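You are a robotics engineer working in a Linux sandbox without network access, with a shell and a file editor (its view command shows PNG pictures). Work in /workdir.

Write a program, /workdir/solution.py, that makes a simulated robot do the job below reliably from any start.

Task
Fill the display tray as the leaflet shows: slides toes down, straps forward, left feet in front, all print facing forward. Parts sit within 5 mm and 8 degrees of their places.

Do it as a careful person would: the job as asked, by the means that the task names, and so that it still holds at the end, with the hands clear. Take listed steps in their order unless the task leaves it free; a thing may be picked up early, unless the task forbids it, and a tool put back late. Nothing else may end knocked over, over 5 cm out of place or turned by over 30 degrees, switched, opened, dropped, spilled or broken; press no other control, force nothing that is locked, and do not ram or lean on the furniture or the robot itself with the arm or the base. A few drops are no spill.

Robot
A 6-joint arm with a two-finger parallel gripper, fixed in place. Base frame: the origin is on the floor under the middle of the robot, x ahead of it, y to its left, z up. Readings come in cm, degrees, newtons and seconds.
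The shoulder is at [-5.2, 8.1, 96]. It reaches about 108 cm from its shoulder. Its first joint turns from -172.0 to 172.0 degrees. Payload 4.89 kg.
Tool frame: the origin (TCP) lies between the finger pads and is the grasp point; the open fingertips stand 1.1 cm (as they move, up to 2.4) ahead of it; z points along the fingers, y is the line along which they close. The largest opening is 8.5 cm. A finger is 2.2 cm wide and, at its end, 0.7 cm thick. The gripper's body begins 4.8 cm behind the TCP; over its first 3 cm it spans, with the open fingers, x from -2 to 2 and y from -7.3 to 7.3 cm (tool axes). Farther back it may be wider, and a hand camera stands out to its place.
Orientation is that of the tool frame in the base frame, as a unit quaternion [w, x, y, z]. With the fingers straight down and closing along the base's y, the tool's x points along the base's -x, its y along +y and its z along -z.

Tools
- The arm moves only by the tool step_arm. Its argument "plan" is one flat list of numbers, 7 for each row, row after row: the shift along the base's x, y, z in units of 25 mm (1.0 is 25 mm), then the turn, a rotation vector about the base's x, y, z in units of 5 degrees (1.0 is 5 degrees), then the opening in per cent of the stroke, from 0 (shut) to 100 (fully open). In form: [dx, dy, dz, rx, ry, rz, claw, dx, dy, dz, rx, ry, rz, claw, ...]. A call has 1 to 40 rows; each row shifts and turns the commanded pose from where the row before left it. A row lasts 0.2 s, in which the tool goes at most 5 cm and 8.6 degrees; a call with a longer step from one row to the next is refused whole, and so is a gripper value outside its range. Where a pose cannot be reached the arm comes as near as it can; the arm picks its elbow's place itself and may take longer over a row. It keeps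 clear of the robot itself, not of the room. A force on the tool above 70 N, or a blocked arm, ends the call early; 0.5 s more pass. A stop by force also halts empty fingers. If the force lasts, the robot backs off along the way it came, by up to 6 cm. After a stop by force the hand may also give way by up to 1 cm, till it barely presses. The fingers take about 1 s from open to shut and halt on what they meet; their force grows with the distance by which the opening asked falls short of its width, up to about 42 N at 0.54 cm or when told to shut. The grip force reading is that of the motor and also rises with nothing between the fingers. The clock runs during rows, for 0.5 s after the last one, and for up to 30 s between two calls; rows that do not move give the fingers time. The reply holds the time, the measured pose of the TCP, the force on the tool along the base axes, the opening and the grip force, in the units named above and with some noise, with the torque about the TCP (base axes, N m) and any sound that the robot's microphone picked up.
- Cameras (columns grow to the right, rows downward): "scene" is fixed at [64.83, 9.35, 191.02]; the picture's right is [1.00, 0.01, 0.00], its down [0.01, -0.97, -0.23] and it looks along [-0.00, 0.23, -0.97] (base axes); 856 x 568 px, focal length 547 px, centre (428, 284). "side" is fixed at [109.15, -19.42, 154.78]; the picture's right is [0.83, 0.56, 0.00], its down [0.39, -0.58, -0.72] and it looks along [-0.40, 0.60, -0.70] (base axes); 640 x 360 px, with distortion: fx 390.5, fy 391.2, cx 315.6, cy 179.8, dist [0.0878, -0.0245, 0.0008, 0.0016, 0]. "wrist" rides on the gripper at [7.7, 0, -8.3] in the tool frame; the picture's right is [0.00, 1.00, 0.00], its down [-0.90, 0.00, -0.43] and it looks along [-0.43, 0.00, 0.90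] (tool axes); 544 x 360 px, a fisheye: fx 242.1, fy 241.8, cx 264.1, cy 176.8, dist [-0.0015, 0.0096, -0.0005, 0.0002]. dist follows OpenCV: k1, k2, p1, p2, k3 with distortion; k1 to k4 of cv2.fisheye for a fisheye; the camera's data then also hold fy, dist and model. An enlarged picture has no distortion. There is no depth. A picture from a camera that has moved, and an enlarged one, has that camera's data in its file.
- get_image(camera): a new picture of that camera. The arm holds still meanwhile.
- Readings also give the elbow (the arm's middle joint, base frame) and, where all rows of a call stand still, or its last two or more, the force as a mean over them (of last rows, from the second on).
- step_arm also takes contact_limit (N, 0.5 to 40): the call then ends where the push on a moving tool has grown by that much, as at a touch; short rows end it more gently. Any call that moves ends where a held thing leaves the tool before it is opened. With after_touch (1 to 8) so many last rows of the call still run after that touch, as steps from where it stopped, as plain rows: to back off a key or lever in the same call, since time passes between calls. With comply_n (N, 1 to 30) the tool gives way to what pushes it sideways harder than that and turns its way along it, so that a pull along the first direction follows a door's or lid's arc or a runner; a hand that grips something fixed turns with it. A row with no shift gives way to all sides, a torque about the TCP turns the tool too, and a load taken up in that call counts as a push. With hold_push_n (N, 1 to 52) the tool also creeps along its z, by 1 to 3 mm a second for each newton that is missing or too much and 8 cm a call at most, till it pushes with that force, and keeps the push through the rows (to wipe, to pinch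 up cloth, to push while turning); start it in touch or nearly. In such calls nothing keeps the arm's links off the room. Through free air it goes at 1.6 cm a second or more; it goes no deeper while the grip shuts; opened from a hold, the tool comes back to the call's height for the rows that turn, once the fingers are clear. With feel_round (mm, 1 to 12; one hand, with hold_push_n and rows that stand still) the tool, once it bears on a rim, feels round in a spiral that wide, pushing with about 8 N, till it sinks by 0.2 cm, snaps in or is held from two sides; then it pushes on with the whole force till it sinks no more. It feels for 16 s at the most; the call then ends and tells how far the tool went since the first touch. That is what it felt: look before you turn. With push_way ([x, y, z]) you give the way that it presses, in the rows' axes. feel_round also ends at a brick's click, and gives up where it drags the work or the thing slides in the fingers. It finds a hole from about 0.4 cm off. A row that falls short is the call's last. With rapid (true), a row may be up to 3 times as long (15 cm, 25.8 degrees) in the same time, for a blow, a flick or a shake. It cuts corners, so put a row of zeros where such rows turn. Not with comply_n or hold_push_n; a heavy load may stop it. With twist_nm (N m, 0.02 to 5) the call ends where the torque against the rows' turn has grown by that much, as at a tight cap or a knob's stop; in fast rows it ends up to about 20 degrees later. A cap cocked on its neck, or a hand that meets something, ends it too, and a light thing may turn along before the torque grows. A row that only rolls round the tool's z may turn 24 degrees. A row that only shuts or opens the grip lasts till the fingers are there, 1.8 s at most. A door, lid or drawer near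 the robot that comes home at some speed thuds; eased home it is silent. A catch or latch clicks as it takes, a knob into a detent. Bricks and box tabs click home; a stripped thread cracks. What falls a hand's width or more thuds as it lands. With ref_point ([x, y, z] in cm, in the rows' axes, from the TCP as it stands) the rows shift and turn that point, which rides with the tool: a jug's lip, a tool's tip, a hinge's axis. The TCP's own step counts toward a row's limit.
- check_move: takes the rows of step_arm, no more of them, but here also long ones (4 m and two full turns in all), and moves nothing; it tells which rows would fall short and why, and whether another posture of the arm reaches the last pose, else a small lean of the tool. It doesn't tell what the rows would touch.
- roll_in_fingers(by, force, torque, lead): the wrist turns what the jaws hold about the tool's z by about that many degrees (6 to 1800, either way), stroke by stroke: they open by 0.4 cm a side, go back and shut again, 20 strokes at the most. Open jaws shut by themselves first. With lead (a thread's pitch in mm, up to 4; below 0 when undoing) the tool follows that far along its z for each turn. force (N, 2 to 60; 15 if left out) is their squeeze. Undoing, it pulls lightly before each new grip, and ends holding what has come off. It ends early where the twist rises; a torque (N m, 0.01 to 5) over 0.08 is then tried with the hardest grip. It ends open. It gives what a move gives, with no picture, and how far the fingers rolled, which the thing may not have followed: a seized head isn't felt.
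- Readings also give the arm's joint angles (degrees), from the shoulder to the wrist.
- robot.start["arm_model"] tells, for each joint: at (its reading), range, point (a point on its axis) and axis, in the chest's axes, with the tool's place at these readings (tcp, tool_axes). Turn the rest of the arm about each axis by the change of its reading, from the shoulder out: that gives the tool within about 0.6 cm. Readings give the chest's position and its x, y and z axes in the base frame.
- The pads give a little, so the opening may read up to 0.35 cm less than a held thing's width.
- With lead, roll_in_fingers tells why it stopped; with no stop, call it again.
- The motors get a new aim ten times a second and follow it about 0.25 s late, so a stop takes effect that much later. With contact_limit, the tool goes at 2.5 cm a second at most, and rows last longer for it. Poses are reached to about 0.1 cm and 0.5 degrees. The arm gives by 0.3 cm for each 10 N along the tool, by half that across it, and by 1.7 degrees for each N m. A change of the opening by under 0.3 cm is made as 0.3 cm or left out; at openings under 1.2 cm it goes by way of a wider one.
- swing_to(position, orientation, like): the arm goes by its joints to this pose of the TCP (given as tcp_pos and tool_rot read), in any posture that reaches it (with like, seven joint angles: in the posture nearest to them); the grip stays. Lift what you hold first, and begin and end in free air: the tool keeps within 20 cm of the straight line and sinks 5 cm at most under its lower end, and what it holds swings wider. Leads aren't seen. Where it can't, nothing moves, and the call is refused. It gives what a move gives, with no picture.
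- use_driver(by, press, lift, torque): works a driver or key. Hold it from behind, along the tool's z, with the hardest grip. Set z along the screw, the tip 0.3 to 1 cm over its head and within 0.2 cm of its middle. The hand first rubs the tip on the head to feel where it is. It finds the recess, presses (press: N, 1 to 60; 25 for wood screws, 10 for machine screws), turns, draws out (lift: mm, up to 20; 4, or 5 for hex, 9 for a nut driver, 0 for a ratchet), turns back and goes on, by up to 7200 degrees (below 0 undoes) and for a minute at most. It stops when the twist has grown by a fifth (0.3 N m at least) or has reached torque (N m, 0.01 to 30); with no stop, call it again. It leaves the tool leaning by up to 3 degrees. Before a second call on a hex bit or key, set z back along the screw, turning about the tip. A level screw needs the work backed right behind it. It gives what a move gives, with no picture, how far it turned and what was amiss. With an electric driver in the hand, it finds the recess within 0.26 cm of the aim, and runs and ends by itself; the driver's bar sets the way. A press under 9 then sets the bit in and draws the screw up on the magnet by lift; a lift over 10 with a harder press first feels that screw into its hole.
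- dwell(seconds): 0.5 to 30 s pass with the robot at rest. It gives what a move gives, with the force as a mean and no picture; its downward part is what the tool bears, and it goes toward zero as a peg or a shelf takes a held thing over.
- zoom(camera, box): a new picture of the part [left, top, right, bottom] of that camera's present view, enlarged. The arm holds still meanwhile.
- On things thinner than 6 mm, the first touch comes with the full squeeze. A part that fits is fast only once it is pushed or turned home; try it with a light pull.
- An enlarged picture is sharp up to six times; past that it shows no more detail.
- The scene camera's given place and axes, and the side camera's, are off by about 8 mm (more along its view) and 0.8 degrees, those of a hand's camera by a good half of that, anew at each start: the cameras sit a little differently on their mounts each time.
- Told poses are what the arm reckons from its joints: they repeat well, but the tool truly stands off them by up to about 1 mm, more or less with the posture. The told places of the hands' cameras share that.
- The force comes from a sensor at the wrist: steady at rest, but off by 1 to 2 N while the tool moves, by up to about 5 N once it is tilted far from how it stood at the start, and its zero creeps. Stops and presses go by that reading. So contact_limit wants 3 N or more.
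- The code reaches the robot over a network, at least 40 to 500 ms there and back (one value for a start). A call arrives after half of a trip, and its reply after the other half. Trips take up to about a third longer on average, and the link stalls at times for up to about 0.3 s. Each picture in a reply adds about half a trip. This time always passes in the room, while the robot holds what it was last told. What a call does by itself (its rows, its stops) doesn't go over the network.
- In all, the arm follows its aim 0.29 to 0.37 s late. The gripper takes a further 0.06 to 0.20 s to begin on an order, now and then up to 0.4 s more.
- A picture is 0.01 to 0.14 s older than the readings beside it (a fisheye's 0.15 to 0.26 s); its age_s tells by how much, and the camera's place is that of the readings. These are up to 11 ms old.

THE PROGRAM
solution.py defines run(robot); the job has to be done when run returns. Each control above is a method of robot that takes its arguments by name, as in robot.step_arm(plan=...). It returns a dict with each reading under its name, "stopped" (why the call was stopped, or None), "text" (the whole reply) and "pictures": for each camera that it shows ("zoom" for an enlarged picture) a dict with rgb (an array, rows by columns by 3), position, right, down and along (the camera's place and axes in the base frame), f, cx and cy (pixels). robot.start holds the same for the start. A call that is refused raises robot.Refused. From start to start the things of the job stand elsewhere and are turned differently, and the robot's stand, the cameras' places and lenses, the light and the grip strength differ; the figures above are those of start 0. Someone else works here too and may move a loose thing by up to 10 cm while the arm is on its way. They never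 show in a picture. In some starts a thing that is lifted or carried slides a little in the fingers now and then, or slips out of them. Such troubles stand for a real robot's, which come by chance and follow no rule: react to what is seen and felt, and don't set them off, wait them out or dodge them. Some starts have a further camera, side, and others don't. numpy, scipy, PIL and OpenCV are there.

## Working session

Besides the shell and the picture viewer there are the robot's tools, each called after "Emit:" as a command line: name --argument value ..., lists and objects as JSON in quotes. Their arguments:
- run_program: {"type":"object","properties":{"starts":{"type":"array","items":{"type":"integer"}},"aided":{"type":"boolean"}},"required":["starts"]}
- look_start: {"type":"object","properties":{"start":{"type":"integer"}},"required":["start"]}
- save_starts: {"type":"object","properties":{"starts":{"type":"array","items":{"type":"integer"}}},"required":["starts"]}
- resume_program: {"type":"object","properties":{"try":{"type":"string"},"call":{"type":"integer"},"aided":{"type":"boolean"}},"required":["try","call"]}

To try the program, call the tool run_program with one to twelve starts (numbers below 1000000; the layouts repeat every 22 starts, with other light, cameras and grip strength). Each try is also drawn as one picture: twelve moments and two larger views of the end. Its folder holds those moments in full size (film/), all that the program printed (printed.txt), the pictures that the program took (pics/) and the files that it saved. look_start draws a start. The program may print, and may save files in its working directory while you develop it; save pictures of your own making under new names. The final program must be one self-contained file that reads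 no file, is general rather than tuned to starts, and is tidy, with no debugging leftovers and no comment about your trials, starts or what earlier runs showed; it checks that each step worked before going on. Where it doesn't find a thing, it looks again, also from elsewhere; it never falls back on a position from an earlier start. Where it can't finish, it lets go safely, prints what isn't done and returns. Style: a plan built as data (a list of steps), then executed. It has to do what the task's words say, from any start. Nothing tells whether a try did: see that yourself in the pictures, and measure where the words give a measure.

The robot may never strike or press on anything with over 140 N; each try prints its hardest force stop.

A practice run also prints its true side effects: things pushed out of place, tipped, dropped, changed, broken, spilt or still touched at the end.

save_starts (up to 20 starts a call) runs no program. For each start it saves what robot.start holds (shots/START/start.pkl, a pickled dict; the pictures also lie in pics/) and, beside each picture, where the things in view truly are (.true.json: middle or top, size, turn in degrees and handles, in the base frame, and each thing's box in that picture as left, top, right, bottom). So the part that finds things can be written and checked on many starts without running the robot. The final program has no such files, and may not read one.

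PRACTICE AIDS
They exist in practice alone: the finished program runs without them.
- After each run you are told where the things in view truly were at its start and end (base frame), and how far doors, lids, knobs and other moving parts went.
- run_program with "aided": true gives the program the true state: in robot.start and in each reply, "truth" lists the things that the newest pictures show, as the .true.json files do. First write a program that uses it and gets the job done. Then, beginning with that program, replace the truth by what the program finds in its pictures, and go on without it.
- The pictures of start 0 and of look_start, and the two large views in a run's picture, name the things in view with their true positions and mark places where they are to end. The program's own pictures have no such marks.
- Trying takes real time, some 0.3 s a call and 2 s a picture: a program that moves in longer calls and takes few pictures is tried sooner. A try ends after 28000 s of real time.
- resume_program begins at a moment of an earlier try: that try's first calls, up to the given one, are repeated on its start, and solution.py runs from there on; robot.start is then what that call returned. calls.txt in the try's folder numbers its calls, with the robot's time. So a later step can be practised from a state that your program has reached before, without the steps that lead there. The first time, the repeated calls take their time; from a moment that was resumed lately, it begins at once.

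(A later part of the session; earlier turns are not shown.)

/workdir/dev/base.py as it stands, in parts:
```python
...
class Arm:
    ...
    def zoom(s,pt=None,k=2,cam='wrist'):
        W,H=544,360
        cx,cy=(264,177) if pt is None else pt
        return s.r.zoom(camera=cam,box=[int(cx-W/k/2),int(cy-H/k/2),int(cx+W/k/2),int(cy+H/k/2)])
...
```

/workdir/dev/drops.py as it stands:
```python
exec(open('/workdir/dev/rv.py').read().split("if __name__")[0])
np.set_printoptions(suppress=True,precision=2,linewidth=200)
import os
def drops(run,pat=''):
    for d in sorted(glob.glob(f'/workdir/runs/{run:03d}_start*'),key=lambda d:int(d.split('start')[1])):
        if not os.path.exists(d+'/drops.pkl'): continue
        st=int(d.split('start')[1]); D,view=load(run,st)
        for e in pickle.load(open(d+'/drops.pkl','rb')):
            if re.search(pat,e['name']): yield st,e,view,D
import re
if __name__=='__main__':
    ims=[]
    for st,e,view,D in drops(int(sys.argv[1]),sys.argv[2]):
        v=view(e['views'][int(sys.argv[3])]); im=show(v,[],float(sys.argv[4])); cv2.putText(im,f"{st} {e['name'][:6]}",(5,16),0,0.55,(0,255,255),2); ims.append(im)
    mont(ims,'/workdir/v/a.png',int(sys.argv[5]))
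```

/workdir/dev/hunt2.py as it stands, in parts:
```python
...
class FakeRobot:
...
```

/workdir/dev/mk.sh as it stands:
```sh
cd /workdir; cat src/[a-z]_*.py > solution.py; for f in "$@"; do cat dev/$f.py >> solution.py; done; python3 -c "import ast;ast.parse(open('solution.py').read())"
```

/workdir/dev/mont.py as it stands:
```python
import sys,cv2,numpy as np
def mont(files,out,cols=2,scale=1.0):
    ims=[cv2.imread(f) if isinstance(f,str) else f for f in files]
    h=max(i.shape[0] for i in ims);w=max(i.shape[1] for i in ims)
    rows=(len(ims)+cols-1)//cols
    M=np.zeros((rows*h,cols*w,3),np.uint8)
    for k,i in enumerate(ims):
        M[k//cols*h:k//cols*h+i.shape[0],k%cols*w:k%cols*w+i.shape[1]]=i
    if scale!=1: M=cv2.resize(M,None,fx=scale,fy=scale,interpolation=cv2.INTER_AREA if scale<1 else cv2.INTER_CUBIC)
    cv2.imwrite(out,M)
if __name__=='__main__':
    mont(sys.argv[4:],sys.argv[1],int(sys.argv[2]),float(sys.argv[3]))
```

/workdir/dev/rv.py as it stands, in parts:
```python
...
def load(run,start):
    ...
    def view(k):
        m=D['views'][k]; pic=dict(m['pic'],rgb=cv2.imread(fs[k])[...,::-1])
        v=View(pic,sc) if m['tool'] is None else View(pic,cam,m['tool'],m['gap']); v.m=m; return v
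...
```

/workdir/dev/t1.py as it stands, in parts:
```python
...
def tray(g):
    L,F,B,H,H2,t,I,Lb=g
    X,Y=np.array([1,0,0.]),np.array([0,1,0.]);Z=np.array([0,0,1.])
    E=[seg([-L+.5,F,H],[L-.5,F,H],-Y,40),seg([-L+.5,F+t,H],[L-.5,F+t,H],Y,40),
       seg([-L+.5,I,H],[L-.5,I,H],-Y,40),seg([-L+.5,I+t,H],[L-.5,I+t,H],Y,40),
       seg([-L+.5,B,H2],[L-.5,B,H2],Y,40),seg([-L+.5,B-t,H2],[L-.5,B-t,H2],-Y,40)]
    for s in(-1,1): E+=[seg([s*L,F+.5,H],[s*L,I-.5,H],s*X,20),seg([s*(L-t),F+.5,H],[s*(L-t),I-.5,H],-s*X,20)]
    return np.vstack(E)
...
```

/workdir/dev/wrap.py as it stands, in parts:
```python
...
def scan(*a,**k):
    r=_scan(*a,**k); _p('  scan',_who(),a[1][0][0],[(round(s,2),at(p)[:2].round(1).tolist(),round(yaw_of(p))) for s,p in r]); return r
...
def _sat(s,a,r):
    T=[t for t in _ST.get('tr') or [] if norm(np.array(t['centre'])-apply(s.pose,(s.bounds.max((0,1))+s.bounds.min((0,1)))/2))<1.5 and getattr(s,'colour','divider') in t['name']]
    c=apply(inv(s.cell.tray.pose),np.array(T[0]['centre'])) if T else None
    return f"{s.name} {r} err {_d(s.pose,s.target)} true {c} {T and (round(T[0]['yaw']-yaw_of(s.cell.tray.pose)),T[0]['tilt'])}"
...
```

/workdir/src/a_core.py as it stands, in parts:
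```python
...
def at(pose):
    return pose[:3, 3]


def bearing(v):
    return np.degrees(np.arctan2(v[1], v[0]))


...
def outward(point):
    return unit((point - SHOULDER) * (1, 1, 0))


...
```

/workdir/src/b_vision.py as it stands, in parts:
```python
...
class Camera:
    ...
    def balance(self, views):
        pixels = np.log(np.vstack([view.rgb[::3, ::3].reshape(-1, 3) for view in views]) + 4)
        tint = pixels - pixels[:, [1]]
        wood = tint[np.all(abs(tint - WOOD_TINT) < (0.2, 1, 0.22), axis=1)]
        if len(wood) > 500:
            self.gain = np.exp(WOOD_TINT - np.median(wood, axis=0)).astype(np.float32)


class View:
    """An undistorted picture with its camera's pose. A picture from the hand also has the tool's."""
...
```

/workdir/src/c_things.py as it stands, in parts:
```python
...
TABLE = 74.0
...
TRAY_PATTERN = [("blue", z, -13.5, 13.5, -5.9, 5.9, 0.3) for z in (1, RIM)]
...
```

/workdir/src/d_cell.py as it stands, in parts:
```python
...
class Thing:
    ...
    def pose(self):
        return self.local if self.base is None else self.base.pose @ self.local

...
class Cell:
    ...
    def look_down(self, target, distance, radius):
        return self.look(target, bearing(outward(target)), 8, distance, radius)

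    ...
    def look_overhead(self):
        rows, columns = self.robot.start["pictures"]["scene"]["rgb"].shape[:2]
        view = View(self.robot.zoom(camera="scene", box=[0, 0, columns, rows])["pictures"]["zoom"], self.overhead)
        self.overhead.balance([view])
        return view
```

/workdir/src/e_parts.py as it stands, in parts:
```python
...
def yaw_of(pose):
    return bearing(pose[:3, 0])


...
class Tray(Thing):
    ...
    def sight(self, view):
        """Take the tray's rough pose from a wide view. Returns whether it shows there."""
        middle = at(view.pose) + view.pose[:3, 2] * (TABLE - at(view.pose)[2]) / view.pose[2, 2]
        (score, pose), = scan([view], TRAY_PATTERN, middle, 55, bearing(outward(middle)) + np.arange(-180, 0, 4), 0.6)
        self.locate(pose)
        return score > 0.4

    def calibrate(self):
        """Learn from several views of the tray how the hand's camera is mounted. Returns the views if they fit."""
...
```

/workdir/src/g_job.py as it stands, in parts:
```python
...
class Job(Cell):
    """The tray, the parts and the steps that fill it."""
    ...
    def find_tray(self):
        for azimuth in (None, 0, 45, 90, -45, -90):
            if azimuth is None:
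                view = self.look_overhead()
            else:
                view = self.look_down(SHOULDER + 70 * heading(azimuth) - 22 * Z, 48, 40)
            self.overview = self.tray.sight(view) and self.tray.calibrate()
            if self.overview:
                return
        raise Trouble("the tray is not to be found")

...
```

```bash
cd /workdir && cat dev/lib.py | head -40; cat dev/ev.sh; cat dev/rv.py; ls shots/0 shots/0/pics; cat > dev/smoke.py <<'E'
exec(open('/workdir/dev/hunt2.py').read().split("def model")[0])
t=time.time(); j=Job(FakeRobot()); print('job',time.time()-t)
for n in ('long divider','left short divider','header','pink clip','star','pink left slide'):
    t=time.time(); h=j.parts[n].holds; print(n,len(h),round(time.time()-t,1))
for s in range(20):
    S=pickle.load(open(f'/workdir/shots/{s}/start.pkl','rb'))
    j=Job(FakeRobot()); v=View(S['pictures']['scene'],j.overhead); j.overhead.balance([v])
    middle = at(v.pose) + v.pose[:3, 2] * (TABLE - at(v.pose)[2]) / v.pose[2, 2]
    (score, pose), = scan([v], TRAY_PATTERN, middle, 55, bearing(outward(middle)) + np.arange(-180, 0, 4), 0.6)
    import json,glob
    T=[x for x in json.load(open(glob.glob(f'/workdir/shots/{s}/pics/*scene.true.json')[0])) if 'tray' in x['name']]
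    print(s,round(score,2),(at(pose)[:2]-T[0]['centre'][:2]).round(1),round(yaw_of(pose)),T[0]['yaw'])
E
OMP_NUM_THREADS=1 python3 dev/smoke.py
```

```text
import sys,glob
sys.path.insert(0,'/workdir/dev')
exec(''.join(open(f).read() for f in sorted(glob.glob('/workdir/src/[a-z]_*.py'))))
from ds import *
import json,time
def truth(s): return json.load(open(f'/workdir/shots/{s}/pics/000_scene.true.json'))['things']
def tpose(t,z=None): c=t['centre']; return shift(c[0],c[1],74 if z is None else c[2]+z)@turn(Z,t['yaw'])
def th(T,n): return [t for t in T if n in t['name']]
def diff(a,b): d=inv(b)@a; return np.r_[at(d),rotation_vector(d)].round(2)
def views(s,err=None):
    D=data(s); cam=Camera(); sc=Camera(); V={}
    for d in D: V.setdefault(d['tag'],[]).append(View(d['pic'],sc) if d['tag']=='scene' else View(d['pic'],cam,d['tool'],8.5))
    cam.balance(V['tray']); sc.balance(V['scene'])
    try: cam.error=np.load(f'/workdir/dev/he_{s}.npy') if err is None else err
    except FileNotFoundError: pass
    return V
def show(view,items,sc=1,crop=None,flip=True,gain=1):
    im=cv2.resize(np.clip(view.rgb[...,::-1]*gain*(.6+.4*view.free[...,None]),0,255).astype(np.uint8),None,fx=sc,fy=sc,interpolation=cv2.INTER_CUBIC); allp=[]
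    for cues,pose in items:
        loc=inv(view.pose)@pose
        for k,(n,m) in enumerate(cues(at(inv(loc)))):
            for u,v in (view.pixels(apply(loc,m[:,:3]))+.5)*sc-.5:
                if abs(u)<5000 and abs(v)<5000: cv2.circle(im,(int(u*16),int(v*16)),9,[(0,255,255),(255,255,0),(0,0,255)][k%3],-1,cv2.LINE_AA,4); allp.append((u,v))
    if crop:
        c=np.clip(np.median(allp,0),crop//2,np.array(im.shape[1::-1])-crop//2).astype(int); im=im[c[1]-crop//2:c[1]+crop//2,c[0]-crop//2:c[0]+crop//2]
    return np.ascontiguousarray(im[::-1,::-1]) if flip and view.tool is not None else im
# usage: ev.sh RUN [pattern]
for r in runs/$(printf %03d $1)_start*; do echo "== $r"; grep -E "${2:-\] STEP|TROUBLE|MOVED|SLIP|STOP|\]   sits|choose_hold|hunt|best_hold|mend|INJECT|held_side|judge.*False|END|Error}" $r/log.txt | sed 's/advance<_ipart//; s/take<advance//; s/rescue<advance//' | cut -c1-170; done
# usage: rv.py RUN START cols scale crop k k k ...   (views, with the overlays of the last fit using them)
exec(open('/workdir/dev/lib.py').read())
import pickle
from mont import mont
def load(run,start):
    d=f'/workdir/runs/{int(run):03d}_start{start}'
    D=pickle.load(open(d+'/dev.pkl','rb')); fs=sorted(glob.glob(d+'/pics/*_zoom.png'),key=lambda f:int(f.split('/')[-1].split('_')[0]))
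    fs=fs[len(fs)-len(D['views']):]
    cam=Camera(*D['cam'][:2]); sc=Camera(*D['cam'][2:])
    def view(k):
        m=D['views'][k]; pic=dict(m['pic'],rgb=cv2.imread(fs[k])[...,::-1])
        v=View(pic,sc) if m['tool'] is None else View(pic,cam,m['tool'],m['gap']); v.m=m; return v
    return D,view
if __name__=='__main__':
    run,start,cols,sc,crop=sys.argv[1:6]; D,view=load(run,start); ims=[]
    for a in sys.argv[6:]:
        plain=a.endswith('p'); k=int(a.rstrip('p')); v=view(k); items=[]; last={}
        for f in D['fits']:
            if k in f['views']: last[f['who']]=f
        for f in ([] if plain else last.values()):
            items.append((lambda eye,f=f:f['marks'][f['views'].index(k)],v.tool@f['pose'] if f['held'] else f['pose']))
        im=show(v,items,float(sc),int(crop) if items else None); cv2.putText(im,f"{k} n{v.m['n']}",(5,20),0,0.6,(0,255,255),2); ims.append(im)
    mont(ims,'/workdir/v/a.png',int(cols))
shots/0:
pics
start.pkl

shots/0/pics:
000_scene.json
000_scene.png
000_scene.true.json
000_side.json
000_side.png
000_side.true.json
000_wrist.json
000_wrist.png
000_wrist.true.json
job 0.010027885437011719
long divider 936 0.3
left short divider 536 0.1
header 1096 0.3
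pink clip 38 0.0
star 38 0.0
pink left slide 218 0.4Traceback (most recent call last):
  File "/workdir/dev/smoke.py", line 11, in <module>
    T=[x for x in json.load(open(glob.glob(f'/workdir/shots/{s}/pics/*scene.true.json')[0])) if 'tray' in x['name']]
                                                                                                          ~^^^^^^^^
TypeError: string indices must be integers, not 'str'
```

```bash
cd /workdir && sed -i "s/    T=\[x for x in json.load.*/    T=th(truth(s),'tray')/" dev/smoke.py && OMP_NUM_THREADS=1 python3 dev/smoke.py | tail -20; sh dev/mk.sh wrap
```

```text
0 0.73 [1.4 0.1] -44 -43.0
1 0.69 [ 0.6 -0.5] -42 -40.0
2 0.73 [-1.8  0.7] -37 -41.0
3 0.72 [1.4 2.7] -44 -47.0
4 0.71 [0.5 0.9] -45 -45.0
5 0.68 [0.8 0.2] -47 -47.0
6 0.74 [0.4 0.1] -51 -51.0
7 0.84 [0.6 0.2] -50 -48.0
8 0.72 [0.8 1.5] -54 -56.0
9 0.71 [-0.5  1.5] -40 -40.0
10 0.53 [-3.8  8.5] 50 -44.0
11 0.71 [-0.9  0.5] -44 -46.0
12 0.76 [2.  0.6] -46 -44.0
13 0.72 [-1.1  0.4] -49 -48.0
14 0.68 [ 1.8 -0.1] -57 -45.0
15 0.73 [-1.  -0.8] -45 -44.0
16 0.74 [0.1 1.3] -50 -48.0
17 0.69 [ 0.7 -0.9] -44 -41.0
18 0.74 [ 1.7 -0.4] -46 -44.0
19 0.72 [ 0.7 -0.6] -43 -46.0
```

```bash
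cd /workdir && grep -n "TRAY_PATTERN" -A3 old/src_v4/c_things.py | head -20; grep -n "def sight" -A12 old/src_v4/e_parts.py | head -30; python3 -c "
import cv2,numpy as np
a=[cv2.imread(f'shots/{s}/pics/000_scene.png') for s in (10,14)]
cv2.imwrite('v/a.png',np.hstack(a))"
```

```text
18:TRAY_PATTERN = [("blue", RIM, -13.5, 13.5, -5.9, 5.9, 0.5), ("blue", 1, -13.5, 13.5, -5.9, 5.9, 0.5)]
19:TRAY_PATTERN += [("blue", z, *side, -0.1) for z in (1, RIM) for side in
20-                 ((-15.5, -14.2, -6, 6), (14.2, 15.5, -6, 6), (-13, 13, -8, -6.6), (-13, 13, 7.2, 8.5))]
21-
22-
31:    def sight(self, view):
32-        """Take the tray's rough pose from a wide view. Returns whether it shows there."""
33-        middle = at(view.pose) + view.pose[:3, 2] * (TABLE - at(view.pose)[2]) / view.pose[2, 2]
34-        (score, pose), = scan([view], TRAY_PATTERN, middle, 55, bearing(outward(middle)) + np.arange(-180, 0, 4), 0.6)
35-        self.locate(pose)
36-        return score > 0.4
37-
38-    def calibrate(self):
39-        """Learn from several views of the tray how the hand's camera is mounted. Returns the views if they fit."""
40-        camera = self.cell.wrist
41-        views = [self.look(azimuth, pitch, distance, 20, roll) for azimuth, pitch, distance, roll in
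42-                 ((0, 35, 36, 0), (0, 5, 32, 0), (0, 12, 32, -80), (-70, 35, 32, 0), (70, 35, 32, 0))]
43-        camera.balance(views)
```

View /workdir/v/a.png

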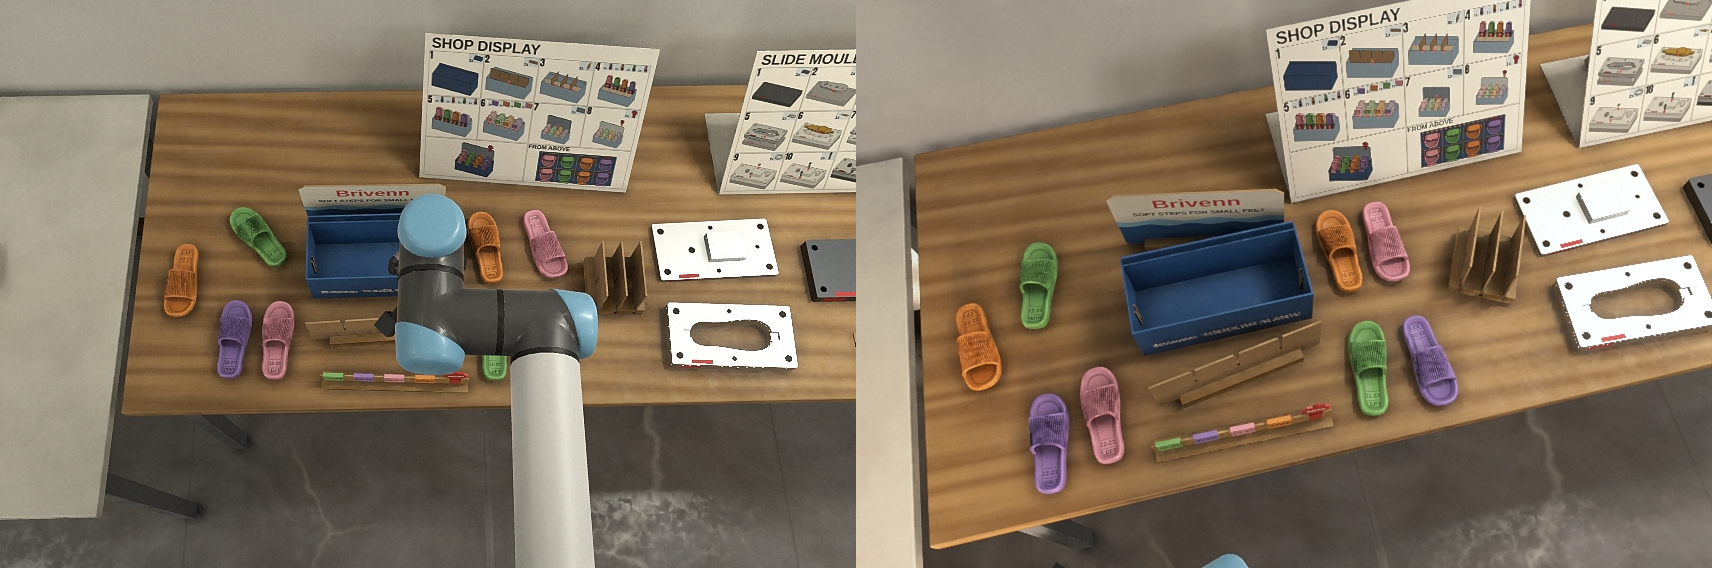

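```bash
cd /workdir && grep -n "look_overhead" src/*.py && python3 - <<'E'
import re
def sub(f,a,b):
    s=open(f).read(); assert s.count(a)==1,(f,a,s.count(a)); open(f,'w').write(s.replace(a,b))
sub('src/g_job.py','''            self.overview = self.tray.sight(view) and self.tray.calibrate()
            if self.overview:
                return
''','''            if self.tray.sight(view) and self.tray.sight(self.look_down(at(self.tray.pose), 48, 40)):
                self.overview = self.tray.calibrate()
            if self.overview:
                return
''')
sub('src/d_cell.py','''        view = View(self.robot.zoom(camera="scene", box=[0, 0, columns, rows])["pictures"]["zoom"], self.overhead)
        self.overhead.balance([view])
        return view
''','''        return View(self.robot.zoom(camera="scene", box=[0, 0, columns, rows])["pictures"]["zoom"], self.overhead)
''')
sub('src/e_parts.py','''        middle = at(view.pose) + view.pose[:3, 2]''','''        view.camera.balance([view])
        middle = at(view.pose) + view.pose[:3, 2]''')
E
cat > dev/sub.py <<'E'
def sub(f,a,b):
    f='/workdir/src/'+f if '/' not in f else f
    s=open(f).read(); assert s.count(a)==1,(f,a,s.count(a)); open(f,'w').write(s.replace(a,b))
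E
sh dev/mk.sh wrap
```

```text
src/d_cell.py:140:    def look_overhead(self):
src/g_job.py:29:                view = self.look_overhead()
```

Emit:
run_program --starts '[10,6]' --aided true

```text
start 10: the program ran to its end; ended at 91 s after 47 calls; force stops 0; side effects: show long is still touched; picture: runs/020_start10/film.png
truly, at the start (base frame, cm): display tray middle [47.4, 68.4, 79.6], turned -44.0 degrees; long divider middle [37.5, 58.6, 79.2], turned -42.0 degrees; short divider middle [72.7, 36.1, 79.2], turned 44.0 degrees; short divider middle [75.1, 33.5, 79.2], turned 44.0 degrees; short divider middle [77.5, 31.0, 79.2], turned 44.0 degrees; pink left-foot toddler slide middle [22.7, 72.0, 76.4], turned -47.0 degrees; pink right-foot toddler slide middle [72.3, 48.8, 76.4], turned 152.0 degrees; pink size clip middle [32.5, 50.7, 77.1], turned -48.0 degrees; green left-foot toddler slide middle [50.9, 42.4, 76.4], turned -49.0 degrees; green right-foot toddler slide middle [34.5, 90.3, 76.4], turned -5.0 degrees; green size clip middle [25.1, 58.8, 77.1], turned -48.0 degrees; orange left-foot toddler slide middle [18.2, 94.0, 76.4], turned 132.0 degrees; orange right-foot toddler slide middle [63.9, 56.5, 76.4], turned -37.0 degrees; orange size clip middle [36.2, 46.6, 77.1], turned -48.0 degrees; purple left-foot toddler slide middle [60.6, 35.0, 76.4], turned 131.0 degrees; purple right-foot toddler slide middle [17.2, 78.1, 76.4], turned -49.0 degrees
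truly, at the end (base frame, cm): display tray middle [47.4, 68.4, 79.6], turned -44.0 degrees; long divider middle [47.1, 68.0, 90.6], turned -44.0 degrees; short divider middle [72.7, 36.1, 79.2], turned 44.0 degrees; short divider middle [75.1, 33.5, 79.2], turned 44.0 degrees; short divider middle [77.5, 31.0, 79.2], turned 44.0 degrees; pink left-foot toddler slide middle [22.7, 72.0, 76.4], turned -47.0 degrees; pink right-foot toddler slide middle [72.3, 48.8, 76.4], turned 152.0 degrees; pink size clip middle [32.5, 50.7, 77.1], turned -48.0 degrees; green left-foot toddler slide middle [50.9, 42.4, 76.4], turned -49.0 degrees; green right-foot toddler slide middle [34.5, 90.3, 76.4], turned -5.0 degrees; green size clip middle [25.1, 58.8, 77.1], turned -48.0 degrees; orange left-foot toddler slide middle [18.2, 94.0, 76.4], turned 132.0 degrees; orange right-foot toddler slide middle [63.9, 56.5, 76.4], turned -37.0 degrees; orange size clip middle [36.2, 46.6, 77.1], turned -48.0 degrees; purple left-foot toddler slide middle [60.6, 35.0, 76.4], turned 131.0 degrees; purple right-foot toddler slide middle [17.2, 78.1, 76.4], turned -49.0 degrees
    reply = self.robot.zoom(camera="wrist", box=[float(v) for v in (*(spot - half), *(spot + half))])
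  File "solution.py", line 1993, in f
    if n=='zoom': _ST['tr']=r.get('truth'); _truth(r.get('truth'))
                                            ~~~~~~^^^^^^^^^^^^^^^^
  File "solution.py", line 1974, in _truth
    if H and norm(v[:3]-apply(H.pose,H.bounds.mean((0,1))))<2.5 and (getattr(H,'colour','divider') in nm):
                                                                     ^^^^^^^^^^^^^^^^^^^^^^^^^^^^^^^^^^^
TypeError: 'in <string>' requires string as left operand, not NoneType

start 6: the program ran to its end; ended at 88 s after 47 calls; force stops 0; side effects: show long is still touched; picture: runs/020_start6/film.png
truly, at the start (base frame, cm): display tray middle [57.3, 70.8, 79.6], turned -51.0 degrees; long divider middle [46.6, 60.2, 79.2], turned -49.0 degrees; short divider middle [75.1, 33.6, 79.2], turned 24.0 degrees; short divider middle [76.5, 30.4, 79.2], turned 24.0 degrees; short divider middle [77.9, 27.2, 79.2], turned 24.0 degrees; pink left-foot toddler slide middle [34.2, 74.6, 76.4], turned -45.0 degrees; pink right-foot toddler slide middle [82.7, 49.9, 76.4], turned 130.0 degrees; pink size clip middle [43.0, 53.6, 77.1], turned -45.0 degrees; green left-foot toddler slide middle [61.5, 45.9, 76.4], turned -49.0 degrees; green right-foot toddler slide middle [42.5, 93.8, 76.4], turned -62.0 degrees; green size clip middle [35.3, 61.4, 77.1], turned -45.0 degrees; orange left-foot toddler slide middle [20.9, 90.1, 76.4], turned 118.0 degrees; orange right-foot toddler slide middle [75.5, 57.4, 76.4], turned -26.0 degrees; orange size clip middle [46.9, 49.7, 77.1], turned -45.0 degrees; purple left-foot toddler slide middle [66.3, 38.7, 76.4], turned 137.0 degrees; purple right-foot toddler slide middle [27.3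, 80.9, 76.4], turned -45.0 degrees
truly, at the end (base frame, cm): display tray middle [57.3, 70.8, 79.6], turned -51.0 degrees; long divider middle [57.2, 70.5, 90.6], turned -50.0 degrees; short divider middle [75.1, 33.6, 79.2], turned 24.0 degrees; short divider middle [76.5, 30.4, 79.2], turned 24.0 degrees; short divider middle [77.9, 27.2, 79.2], turned 24.0 degrees; pink left-foot toddler slide middle [34.2, 74.6, 76.4], turned -45.0 degrees; pink right-foot toddler slide middle [82.7, 49.9, 76.4], turned 130.0 degrees; pink size clip middle [43.0, 53.6, 77.1], turned -45.0 degrees; green left-foot toddler slide middle [61.5, 45.9, 76.4], turned -49.0 degrees; green right-foot toddler slide middle [42.5, 93.8, 76.4], turned -62.0 degrees; green size clip middle [35.3, 61.4, 77.1], turned -45.0 degrees; orange left-foot toddler slide middle [20.9, 90.1, 76.4], turned 118.0 degrees; orange right-foot toddler slide middle [75.5, 57.4, 76.4], turned -26.0 degrees; orange size clip middle [46.9, 49.7, 77.1], turned -45.0 degrees; purple left-foot toddler slide middle [66.3, 38.7, 76.4], turned 137.0 degrees; purple right-foot toddler slide middle [27.3, 80.9, 76.4], turned -45.0 degrees
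    reply = self.robot.zoom(camera="wrist", box=[float(v) for v in (*(spot - half), *(spot + half))])
  File "solution.py", line 1993, in f
    if n=='zoom': _ST['tr']=r.get('truth'); _truth(r.get('truth'))
                                            ~~~~~~^^^^^^^^^^^^^^^^
  File "solution.py", line 1974, in _truth
    if H and norm(v[:3]-apply(H.pose,H.bounds.mean((0,1))))<2.5 and (getattr(H,'colour','divider') in nm):
                                                                     ^^^^^^^^^^^^^^^^^^^^^^^^^^^^^^^^^^^
TypeError: 'in <string>' requires string as left operand, not NoneType
```

```bash
cd /workdir && sed -i "s/getattr(H,'colour','divider')/(H.colour or 'divider')/; s/getattr(s,'colour','divider')/(s.colour or 'divider')/" dev/wrap.py && sh dev/mk.sh wrap
```

```text
(no output)
```

Emit:
run_program --starts '[10,6]' --aided true

```text
start 10: the program ran to its end; ended at 1143 s after 491 calls; force stops 0; side effects: none; picture: runs/021_start10/film.png
truly, at the start (base frame, cm): display tray middle [47.4, 68.4, 79.6], turned -44.0 degrees; long divider middle [37.5, 58.6, 79.2], turned -42.0 degrees; short divider middle [72.7, 36.1, 79.2], turned 44.0 degrees; short divider middle [75.1, 33.5, 79.2], turned 44.0 degrees; short divider middle [77.5, 31.0, 79.2], turned 44.0 degrees; pink left-foot toddler slide middle [22.7, 72.0, 76.4], turned -47.0 degrees; pink right-foot toddler slide middle [72.3, 48.8, 76.4], turned 152.0 degrees; pink size clip middle [32.5, 50.7, 77.1], turned -48.0 degrees; green left-foot toddler slide middle [50.9, 42.4, 76.4], turned -49.0 degrees; green right-foot toddler slide middle [34.5, 90.3, 76.4], turned -5.0 degrees; green size clip middle [25.1, 58.8, 77.1], turned -48.0 degrees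; orange left-foot toddler slide middle [18.2, 94.0, 76.4], turned 132.0 degrees; orange right-foot toddler slide middle [63.9, 56.5, 76.4], turned -37.0 degrees; orange size clip middle [36.2, 46.6, 77.1], turned -48.0 degrees; purple left-foot toddler slide middle [60.6, 35.0, 76.4], turned 131.0 degrees; purple right-foot toddler slide middle [17.2, 78.1, 76.4], turned -49.0 degrees
truly, at the end (base frame, cm): display tray middle [47.7, 68.8, 79.6], turned -44.0 degrees; long divider middle [47.5, 68.6, 79.1], turned -44.0 degrees; short divider middle [42.6, 73.3, 79.1], turned 46.0 degrees; short divider middle [47.5, 68.6, 79.1], turned 46.0 degrees; short divider middle [52.3, 63.9, 79.1], turned 46.0 degrees; pink left-foot toddler slide middle [38.4, 73.8, 81.9], turned 136.0 degrees; pink right-foot toddler slide middle [42.3, 77.7, 81.9], turned 135.0 degrees; pink size clip middle [36.1, 71.8, 83.0], turned -44.0 degrees; green left-foot toddler slide middle [43.3, 69.1, 81.9], turned 136.0 degrees; green right-foot toddler slide middle [47.3, 73.0, 81.9], turned 136.0 degrees; green size clip middle [41.5, 66.6, 83.0], turned -44.0 degrees; orange left-foot toddler slide middle [47.9, 64.4, 81.9], turned 135.0 degrees; orange right-foot toddler slide middle [52.0, 68.2, 81.9], turned 136.0 degrees; orange size clip middle [46.1, 62.1, 83.0], turned -44.0 degrees; purple left-foot toddler slide middle [52.9, 59.5, 81.9], turned 136.0 degrees; purple right-foot toddler slide middle [56.8, 63.3, 81.9], turned 136.0 degrees
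The tray is filled.

start 6: the program ran to its end; ended at 1151 s after 505 calls; force stops 0; side effects: none; picture: runs/021_start6/film.png
truly, at the start (base frame, cm): display tray middle [57.3, 70.8, 79.6], turned -51.0 degrees; long divider middle [46.6, 60.2, 79.2], turned -49.0 degrees; short divider middle [75.1, 33.6, 79.2], turned 24.0 degrees; short divider middle [76.5, 30.4, 79.2], turned 24.0 degrees; short divider middle [77.9, 27.2, 79.2], turned 24.0 degrees; pink left-foot toddler slide middle [34.2, 74.6, 76.4], turned -45.0 degrees; pink right-foot toddler slide middle [82.7, 49.9, 76.4], turned 130.0 degrees; pink size clip middle [43.0, 53.6, 77.1], turned -45.0 degrees; green left-foot toddler slide middle [61.5, 45.9, 76.4], turned -49.0 degrees; green right-foot toddler slide middle [42.5, 93.8, 76.4], turned -62.0 degrees; green size clip middle [35.3, 61.4, 77.1], turned -45.0 degrees; orange left-foot toddler slide middle [20.9, 90.1, 76.4], turned 118.0 degrees; orange right-foot toddler slide middle [75.5, 57.4, 76.4], turned -26.0 degrees; orange size clip middle [46.9, 49.7, 77.1], turned -45.0 degrees; purple left-foot toddler slide middle [66.3, 38.7, 76.4], turned 137.0 degrees; purple right-foot toddler slide middle [27.3, 80.9, 76.4], turned -45.0 degrees
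truly, at the end (base frame, cm): display tray middle [54.2, 66.1, 79.6], turned -51.0 degrees; long divider middle [53.9, 66.0, 79.1], turned -51.0 degrees; short divider middle [49.7, 71.3, 79.1], turned 39.0 degrees; short divider middle [53.9, 65.9, 79.1], turned 39.0 degrees; short divider middle [58.2, 60.7, 79.1], turned 39.0 degrees; pink left-foot toddler slide middle [45.6, 72.2, 81.9], turned 129.0 degrees; pink right-foot toddler slide middle [49.9, 75.7, 81.9], turned 129.0 degrees; pink size clip middle [43.3, 70.2, 83.0], turned -51.0 degrees; green left-foot toddler slide middle [49.8, 67.0, 81.9], turned 129.0 degrees; green right-foot toddler slide middle [54.0, 70.4, 81.9], turned 128.0 degrees; green size clip middle [47.5, 65.0, 83.0], turned -51.0 degrees; orange left-foot toddler slide middle [54.0, 61.7, 81.9], turned 129.0 degrees; orange right-foot toddler slide middle [58.4, 64.9, 81.9], turned 129.0 degrees; orange size clip middle [51.6, 59.8, 83.0], turned -51.0 degrees; purple left-foot toddler slide middle [58.3, 56.3, 81.9], turned 129.0 degrees; purple right-foot toddler slide middle [62.5, 59.6, 81.9], turned 129.0 degrees
The tray is filled.
```

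```bash
cd /workdir; sh dev/ev.sh 21 "TROUBLE|MOVED|SLIP|STOP|\]   sits|choose_hold|hunt|best_hold|mend|INJECT|held_side|judge|END|Error" | cut -c1-200
```

```text
== runs/021_start10
[61 118s]   fit measure<judge [23, 24] [-0.06 -0.02  0.07  0.13 -0.3  -0.26] 0.94
[61 118s]   sits  long divider True err [-0.06 -0.02  0.07  0.13 -0.3  -0.26] true [-0.   -0.37  5.1 ] (0, 0)
[78 157s]    STOP row  touch [-0.3, -0.4, 1.4] w 0.29
[84 167s]   fit measure<judge [29, 30] [ 0.01 -0.    0.04 -0.5  -0.04 -0.04] 0.92
[84 167s]   sits  left short divider True err [ 0.01 -0.    0.04 -0.5  -0.04 -0.04] true [-6.77 -0.32  5.1 ] (90, 0)
[101 206s]    STOP row  touch [-0.7, -0.2, 0.9] w 0.29
[107 216s]   fit measure<judge [35, 36] [ 0.07  0.11  0.03 -0.6   0.04  0.43] 0.9
[107 216s]   sits  middle short divider True err [ 0.07  0.11  0.03 -0.6   0.04  0.43] true [-0.04 -0.32  5.1 ] (0, 0)
[130 265s]   fit measure<judge [41, 42] [-0.03  0.06  0.09 -0.31  0.17  0.31] 0.95
[130 265s]   sits  right short divider True err [-0.03  0.06  0.09 -0.31  0.17  0.31] true [ 6.7  -0.34  5.1 ] (90, 0)
[132 269s]   choose_hold  heel 2
[151 320s]   fit measure<judge [47, 48] [ 0.32 -0.13 -0.05  2.02 -1.06  1.84] 0.59
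[151 320s]   sits  orange right slide True err [ 0.32 -0.13 -0.05  2.02 -1.06  1.84] true [3.12 2.6  7.9 ] (180, 89)
[153 326s]   choose_hold  heel 0
[173 378s]   fit measure<judge [53, 54] [-0.01 -0.01  0.13  1.43  1.56  1.66] 0.56
[173 378s]   sits  purple right slide True err [-0.01 -0.01  0.13  1.43  1.56  1.66] true [10.3   2.38  7.9 ] (180, 90)
[175 383s]   choose_hold  carry 0 room 3.6 to [31.16  2.24  0.  ]
[177 387s]    MOVED pink right-foo [ 77.   51.3  76.4 155.    0. ] from [ 72.3  48.8  76.4 152.    0. ]
[177 387s] TROUBLE ('it has moved',) 
[183 400s]   choose_hold  carry 0 room 4.7 to [31.21  5.07  0.  ]
[195 433s]   choose_hold  heel 0
[214 485s]   fit measure<judge [65, 66] [ 0.27 -0.07 -0.17  0.87 -1.97 -0.57] 0.59
[214 485s]   sits  pink right slide True err [ 0.27 -0.07 -0.17  0.87 -1.97 -0.57] true [-10.17   2.67   7.9 ] (179, 90)
[216 489s]   choose_hold  carry 2 room 2.6 to [-25.34   6.14  -0.  ]
[225 521s]    STOP row  touch [-0.2, 0.2, 1.9] w 3.23
[229 531s]   choose_hold  heel 0
[247 580s]   fit measure<judge [74, 75] [ 0.13 -0.09 -0.14  0.99 -0.78  0.05] 0.49
[247 580s]   sits  green right slide True err [ 0.13 -0.09 -0.14  0.99 -0.78  0.05] true [-3.27  2.65  7.9 ] (180, 90)
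[249 585s]   choose_hold  heel 0
[262 623s]    STOP row  touch [0.1, 0.7, 4.8] w 2.48
[268 634s]   fit measure<judge [80, 81] [0.06 0.02 0.19 2.46 1.85 1.32] 0.55
[268 634s]   sits  pink left slide True err [0.06 0.02 0.19 2.46 1.85 1.32] true [-10.21  -3.03   7.8 ] (180, 92)
[270 640s]   choose_hold  heel 2
[289 682s]   fit measure<judge [86, 87] [-0.1  -0.09  0.08  2.58  1.6   1.81] 0.45
[289 682s]   sits  purple left slide True err [-0.1  -0.09  0.08  2.58  1.6   1.81] true [10.14 -3.01  7.9 ] (180, 90)
[291 687s]   choose_hold  carry 0 room 5.0 to [ 25.14 -17.44  -0.  ]
[303 719s]   choose_hold  heel 0
[313 755s]    STOP row  touch [-0.6, 0.4, 4.9] w 2.48
[319 766s]   fit measure<judge [95, 96] [0.06 0.   0.04 4.19 1.57 1.79] 0.52
[319 766s]   sits  green left slide True err [0.06 0.   0.04 4.19 1.57 1.79] true [-3.47 -2.88  7.9 ] (179, 90)
[321 771s]   choose_hold  carry 4 room 11.5 to [-34.09  -7.85 -30.  ]
[333 805s]   choose_hold  heel 0
[350 852s]   fit measure<judge [104, 105] [ 0.19 -0.04 -0.04  1.43  2.29  0.41] 0.59
[350 852s]   sits  orange left slide True err [ 0.19 -0.04 -0.04  1.43  2.29  0.41] true [ 3.14 -3.    7.9 ] (179, 90)
[369 894s]   fit measure<judge [111] [-0.25  0.    0.07 -0.    0.45  0.  ] 1.0
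[369 894s]   sits  pink clip True err [-0.25  0.    0.07 -0.    0.45  0.  ] true [-10.44  -5.82   9.  ] (0, 0)
[391 938s]   fit measure<judge [117] [ 0.38  0.    0.08  0.   -0.35  0.  ] 1.0
[391 938s]   sits  green clip True err [ 0.38  0.    0.08  0.   -0.35  0.  ] true [-3.03 -5.86  9.  ] (-1, 0)
[410 977s]   fit measure<judge [123] [ 0.05  0.    0.19 -0.    0.22  0.  ] 0.91
[410 977s]   sits  orange clip True err [ 0.05  0.    0.19 -0.    0.22  0.  ] true [ 3.43 -5.8   9.  ] (0, 0)
[432 1021s]   fit measure<judge [129] [ 0.19  0.    0.09  0.   -0.21 -0.  ] 1.0
[432 1021s]   sits  purple clip True err [ 0.19  0.    0.09  0.   -0.21 -0.  ] true None []
[455 1065s]    STOP row  touch [-0.5, -0.6, 0.8] w 0.29
[461 1077s]   fit measure<judge [135, 136] [ 0.1  -0.34 -0.07  1.08  0.32  0.24] 0.83
[461 1077s]   sits  header True err [ 0.1  -0.34 -0.07  1.08  0.32  0.24] true None []
[479 1116s]    STOP row  touch [-0.4, 0.2, 0.8] w 0.32
[483 1125s]   fit measure<judge [142] [-0.02  0.07 -0.25  0.   -0.7  -0.  ] 0.78
[483 1125s]   sits  star True err [-0.02  0.07 -0.25 -0.   -0.7  -0.  ] true None []
[491 1143s]   fit measure<judge [143, 144, 145, 146] [ 0.03 -0.05 -0.03 -0.6   0.15  0.06] 0.73
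[491 1143s]   judge review<persist header True [ 0.03 -0.05 -0.03 -0.6   0.15  0.06]
[491 1143s]   fit measure<judge [143, 144, 145, 146] [-0.03  0.   -0.26 -0.    0.22 -0.  ] 0.56
[491 1143s]   judge review<persist star True [-0.03  0.   -0.26 -0.    0.22 -0.  ]
[491 1143s]   fit measure<judge [143, 144, 145, 146] [ 0.06 -0.23 -0.1   1.12 -0.57 -1.72] 0.56
[491 1143s]   judge review<persist pink right slide True [ 0.06 -0.23 -0.1   1.12 -0.57 -1.72]
[491 1143s]   fit measure<judge [143, 144, 145, 146] [ 0.12 -0.02 -0.16  2.15  0.5  -0.38] 0.42
[491 1143s]   judge review<persist pink left slide True [ 0.12 -0.02 -0.16  2.15  0.5  -0.38]
[491 1143s]   fit measure<judge [143, 144, 145, 146] [ 0.04 -0.21 -0.21  1.2   1.55 -3.72] 0.55
[491 1143s]   judge review<persist green right slide True [ 0.04 -0.21 -0.21  1.2   1.55 -3.72]
[491 1143s]   fit measure<judge [143, 144, 145, 146] [ 0.03 -0.34 -0.03  2.29  3.13 -0.43] 0.39
[491 1143s]   judge review<persist green left slide True [ 0.03 -0.34 -0.03  2.29  3.13 -0.43]
[491 1143s]   fit measure<judge [143, 144, 145, 146] [-0.03 -0.18 -0.    0.04 -0.41  0.25] 0.62
[491 1143s]   judge review<persist orange right slide True [-0.03 -0.18 -0.    0.04 -0.41  0.25]
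[491 1143s]   fit measure<judge [143, 144, 145, 146] [ 0.19 -0.21  0.02  1.68  1.21 -0.4 ] 0.53
[491 1143s]   judge review<persist orange left slide True [ 0.19 -0.21  0.02  1.68  1.21 -0.4 ]
[491 1143s]   fit measure<judge [143, 144, 145, 146] [-0.07 -0.24  0.1   0.01 -2.01  1.51] 0.56
[491 1143s]   judge review<persist purple right slide True [-0.07 -0.24  0.1   0.01 -2.01  1.51]
[491 1143s]   fit measure<judge [143, 144, 145, 146] [-0.12 -0.12 -0.13  0.81 -1.35  1.35] 0.44
[491 1143s]   judge review<persist purple left slide True [-0.12 -0.12 -0.13  0.81 -1.35  1.35]
[491 1143s]   fit measure<judge [143, 144, 145, 146] [-0.21  0.    0.05  0.   -0.14 -0.  ] 0.8
[491 1143s]   judge review<persist pink clip True [-0.21  0.    0.05  0.   -0.14 -0.  ]
[491 1143s]   fit measure<judge [143, 144, 145, 146] [ 0.44  0.    0.05  0.   -0.21 -0.  ] 0.8
[491 1143s]   judge review<persist green clip True [ 0.44  0.    0.05  0.   -0.21 -0.  ]
[491 1143s]   fit measure<judge [143, 144, 145, 146] [ 0.05  0.    0.21  0.    0.05 -0.  ] 0.83
[491 1143s]   judge review<persist orange clip True [ 0.05  0.    0.21  0.    0.05 -0.  ]
[491 1143s]   fit measure<judge [143, 144, 145, 146] [ 0.09 -0.    0.01  0.   -0.44 -0.  ] 0.79
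[491 1143s]   judge review<persist purple clip True [ 0.09 -0.    0.01  0.   -0.44 -0.  ]
[491 1143s] END cpu 44
== runs/021_start6
[64 119s]   fit measure<judge [23, 24] [-0.02 -0.07  0.02 -0.57 -0.19 -0.03] 0.69
[64 119s]   sits  long divider True err [-0.02 -0.07  0.02 -0.57 -0.19 -0.03] true [-0.04 -0.31  5.1 ] (-1, 0)
[73 143s]    MOVED display tray [ 53.8  65.8  79.6 -51.    0. ] from [ 57.3  70.8  79.6 -51.    0. ]
[73 143s]    MOVED long divider [ 53.5  65.6  79.1 -51.    0. ] from [ 57.   70.6  79.1 -51.    0. ]
[90 180s]    STOP row  touch [0.7, 0.3, 0.1] w 0.27
[96 190s]   fit measure<judge [31, 32] [-0.   -0.05  0.11 -0.23  0.55  0.19] 0.63
[96 190s]   sits  left short divider True err [-0.   -0.05  0.11 -0.23  0.55  0.19] true [-6.84 -0.31  5.1 ] (90, 0)
[112 227s]    STOP row  touch [0.6, 0.1, 0.7] w 0.27
[118 237s]   fit measure<judge [37, 38] [ 0.04 -0.11  0.11 -0.31  0.87  0.3 ] 0.63
[118 237s]   sits  middle short divider True err [ 0.04 -0.11  0.11 -0.31  0.87  0.3 ] true [ 0.07 -0.28  5.1 ] (0, 0)
[141 285s]   fit measure<judge [43, 44] [-0.02 -0.04  0.22 -0.31  1.05  0.17] 0.62
[141 285s]   sits  right short divider True err [-0.02 -0.04  0.22 -0.31  1.05  0.17] true [ 6.74 -0.33  5.1 ] (89, 0)
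[143 289s]   choose_hold  heel 0
[162 338s]   fit measure<judge [49, 50] [ 0.27 -0.04 -0.02  1.89  0.34  0.18] 0.5
[162 338s]   sits  green right slide True err [ 0.27 -0.04 -0.02  1.89  0.34  0.18] true [-3.46  2.63  7.9 ] (179, 90)
[164 342s]   choose_hold  heel 2
[183 393s]   fit measure<judge [55, 56] [-0.   -0.18 -0.09 -0.41 -2.4  -0.14] 0.64
[183 393s]   sits  orange right slide True err [-0.   -0.18 -0.09 -0.41 -2.4  -0.14] true [3.61 2.6  7.9 ] (181, 90)
[185 398s]   choose_hold  heel 0
[204 448s]   fit measure<judge [61, 62] [-0.04 -0.04  0.09  1.34  0.6   1.03] 0.52
[204 448s]   sits  purple right slide True err [-0.04 -0.04  0.09  1.34  0.6   1.03] true [10.35  2.51  7.9 ] (180, 90)
[206 452s]   choose_hold  carry 0 room 8.0 to [31.67 10.25  0.  ]
[218 483s]   choose_hold  heel 0
[237 534s]   fit measure<judge [70, 71] [ 0.31 -0.03 -0.11  1.44 -1.49 -0.53] 0.58
[237 534s]   sits  pink right slide True err [ 0.31 -0.03 -0.11  1.44 -1.49 -0.53] true [-10.16   2.67   7.9 ] (180, 90)
[239 539s]   choose_hold  heel 0
[258 588s]   fit measure<judge [76, 77] [0.06 0.03 0.23 2.17 1.43 1.1 ] 0.47
[258 588s]   sits  pink left slide True err [0.06 0.03 0.23 2.17 1.43 1.1 ] true [-10.17  -3.01   7.8 ] (180, 92)
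[260 593s]   choose_hold  carry 0 room 13.7 to [-37.3  -10.82   0.  ]
[272 624s]   choose_hold  heel 0
[291 674s]   fit measure<judge [85, 86] [ 0.06 -0.05 -0.13  1.55  1.59  0.78] 0.56
[291 674s]   sits  orange left slide True err [ 0.06 -0.05 -0.13  1.55  1.59  0.78] true [ 3.3  -2.85  7.9 ] (180, 90)
[293 679s]   choose_hold  carry 12 room 0.9 to [29.13  7.19 75.  ]
[302 706s]    STOP row  touch [0.5, -0.2, -1.6] w 3.43
[306 717s]   choose_hold  heel 0
[325 765s]   fit measure<judge [94, 95] [-0.25 -0.15  0.06  3.12  2.04  1.43] 0.51
[325 765s]   sits  purple left slide True err [-0.25 -0.15  0.06  3.12  2.04  1.43] true [10.27 -2.91  7.9 ] (180, 90)
[327 770s]   choose_hold  carry 6 room 1.6 to [23.2   9.48 15.  ]
[335 794s]    STOP row  touch [-0.4, -1.4, 0.5] w 3.32
[339 805s]   choose_hold  heel 0
[358 856s]   fit measure<judge [103, 104] [-0.01 -0.07  0.11  3.91  1.84  1.05] 0.45
[358 856s]   sits  green left slide True err [-0.01 -0.07  0.11  3.91  1.84  1.05] true [-3.37 -2.8   7.9 ] (180, 90)
[380 901s]   fit measure<judge [110] [ 0.15  0.   -0.19 -0.   -0.46  0.  ] 0.95
[380 901s]   sits  pink clip True err [ 0.15  0.   -0.19 -0.   -0.46  0.  ] true [-10.07  -6.     9.  ] (0, 0)
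[402 944s]   fit measure<judge [116] [ 0.12  0.   -0.05 -0.    0.75  0.  ] 1.0
[402 944s]   sits  green clip True err [ 0.12  0.   -0.05  0.    0.75  0.  ] true [-3.27 -5.89  9.  ] (-1, 0)
[424 988s]   fit measure<judge [122] [-0.02  0.    0.14 -0.   -0.19 -0.  ] 0.95
[424 988s]   sits  orange clip True err [-0.02  0.    0.14 -0.   -0.19 -0.  ] true [ 3.41 -5.91  9.  ] (0, 0)
[446 1031s]   fit measure<judge [128] [ 0.08 -0.   -0.21  0.    0.56  0.  ] 0.83
[446 1031s]   sits  purple clip True err [ 0.08 -0.   -0.21  0.    0.56  0.  ] true None []
[475 1086s]   fit measure<judge [134, 135] [ 0.2   0.03 -0.05 -0.99  0.4  -0.07] 0.71
[475 1086s]   sits  header True err [ 0.2   0.03 -0.05 -0.99  0.4  -0.07] true None []
[493 1124s]    STOP row  touch [0.2, 0.6, 0.8] w 0.32
[497 1133s]   fit measure<judge [141] [-0.09  0.04 -0.03 -0.    1.14 -0.  ] 0.54
[497 1133s]   sits  star True err [-0.09  0.04 -0.03 -0.    1.14 -0.  ] true None []
[505 1151s]   fit measure<judge [142, 143, 144, 145] [ 0.11  0.32 -0.1  -2.37  0.04  0.12] 0.64
[505 1151s]   judge review<persist header True [ 0.11  0.32 -0.1  -2.37  0.04  0.12]
[505 1151s]   fit measure<judge [142, 143, 144, 145] [-0.13  0.22 -0.1  -0.    1.88 -0.  ] 0.41
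[505 1151s]   judge review<persist star True [-0.13  0.22 -0.1  -0.    1.88 -0.  ]
[505 1151s]   fit measure<judge [142, 143, 144, 145] [ 0.01 -0.17 -0.01  1.37 -0.57 -1.06] 0.59
[505 1151s]   judge review<persist pink right slide True [ 0.01 -0.17 -0.01  1.37 -0.57 -1.06]
[505 1151s]   fit measure<judge [142, 143, 144, 145] [ 0.07  0.02 -0.01  2.84  1.14 -0.78] 0.41
[505 1151s]   judge review<persist pink left slide True [ 0.07  0.02 -0.01  2.84  1.14 -0.78]
[505 1151s]   fit measure<judge [142, 143, 144, 145] [ 0.1  -0.19 -0.13  0.59  1.15 -2.2 ] 0.47
[505 1151s]   judge review<persist green right slide True [ 0.1  -0.19 -0.13  0.59  1.15 -2.2 ]
[505 1151s]   fit measure<judge [142, 143, 144, 145] [ 0.22 -0.14 -0.04  2.24  0.73 -1.72] 0.35
[505 1151s]   judge review<persist green left slide True [ 0.22 -0.14 -0.04  2.24  0.73 -1.72]
[505 1151s]   fit measure<judge [142, 143, 144, 145] [-0.06 -0.1  -0.04 -0.91 -0.26 -0.81] 0.54
[505 1151s]   judge review<persist orange right slide True [-0.06 -0.1  -0.04 -0.91 -0.26 -0.81]
[505 1151s]   fit measure<judge [142, 143, 144, 145] [-0.1  -0.08 -0.21  1.58  2.61 -0.64] 0.57
[505 1151s]   judge review<persist orange left slide True [-0.1  -0.08 -0.21  1.58  2.61 -0.64]
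[505 1151s]   fit measure<judge [142, 143, 144, 145] [-0.31 -0.11  0.02 -0.41 -2.47  2.89] 0.53
[505 1151s]   judge review<persist purple right slide True [-0.31 -0.11  0.02 -0.41 -2.47  2.89]
[505 1151s]   fit measure<judge [142, 143, 144, 145] [-0.09 -0.14  0.05  1.45 -1.55  0.76] 0.42
[505 1151s]   judge review<persist purple left slide True [-0.09 -0.14  0.05  1.45 -1.55  0.76]
[505 1151s]   fit measure<judge [142, 143, 144, 145] [ 0.16  0.   -0.14  0.   -0.59  0.  ] 0.73
[505 1151s]   judge review<persist pink clip True [ 0.16  0.   -0.14  0.   -0.59  0.  ]
[505 1151s]   fit measure<judge [142, 143, 144, 145] [ 0.14  0.   -0.08 -0.   -0.2  -0.  ] 0.77
[505 1151s]   judge review<persist green clip True [ 0.14  0.   -0.08 -0.   -0.2  -0.  ]
[505 1151s]   fit measure<judge [142, 143, 144, 145] [-0.03  0.    0.1  -0.   -0.2  -0.  ] 0.98
[505 1151s]   judge review<persist orange clip True [-0.03  0.    0.1  -0.   -0.2  -0.  ]
[505 1151s]   fit measure<judge [142, 143, 144, 145] [ 0.09  0.   -0.14  0.    0.63  0.  ] 0.74
[505 1151s]   judge review<persist purple clip True [ 0.09  0.   -0.14  0.    0.63  0.  ]
[505 1151s] END cpu 41
```

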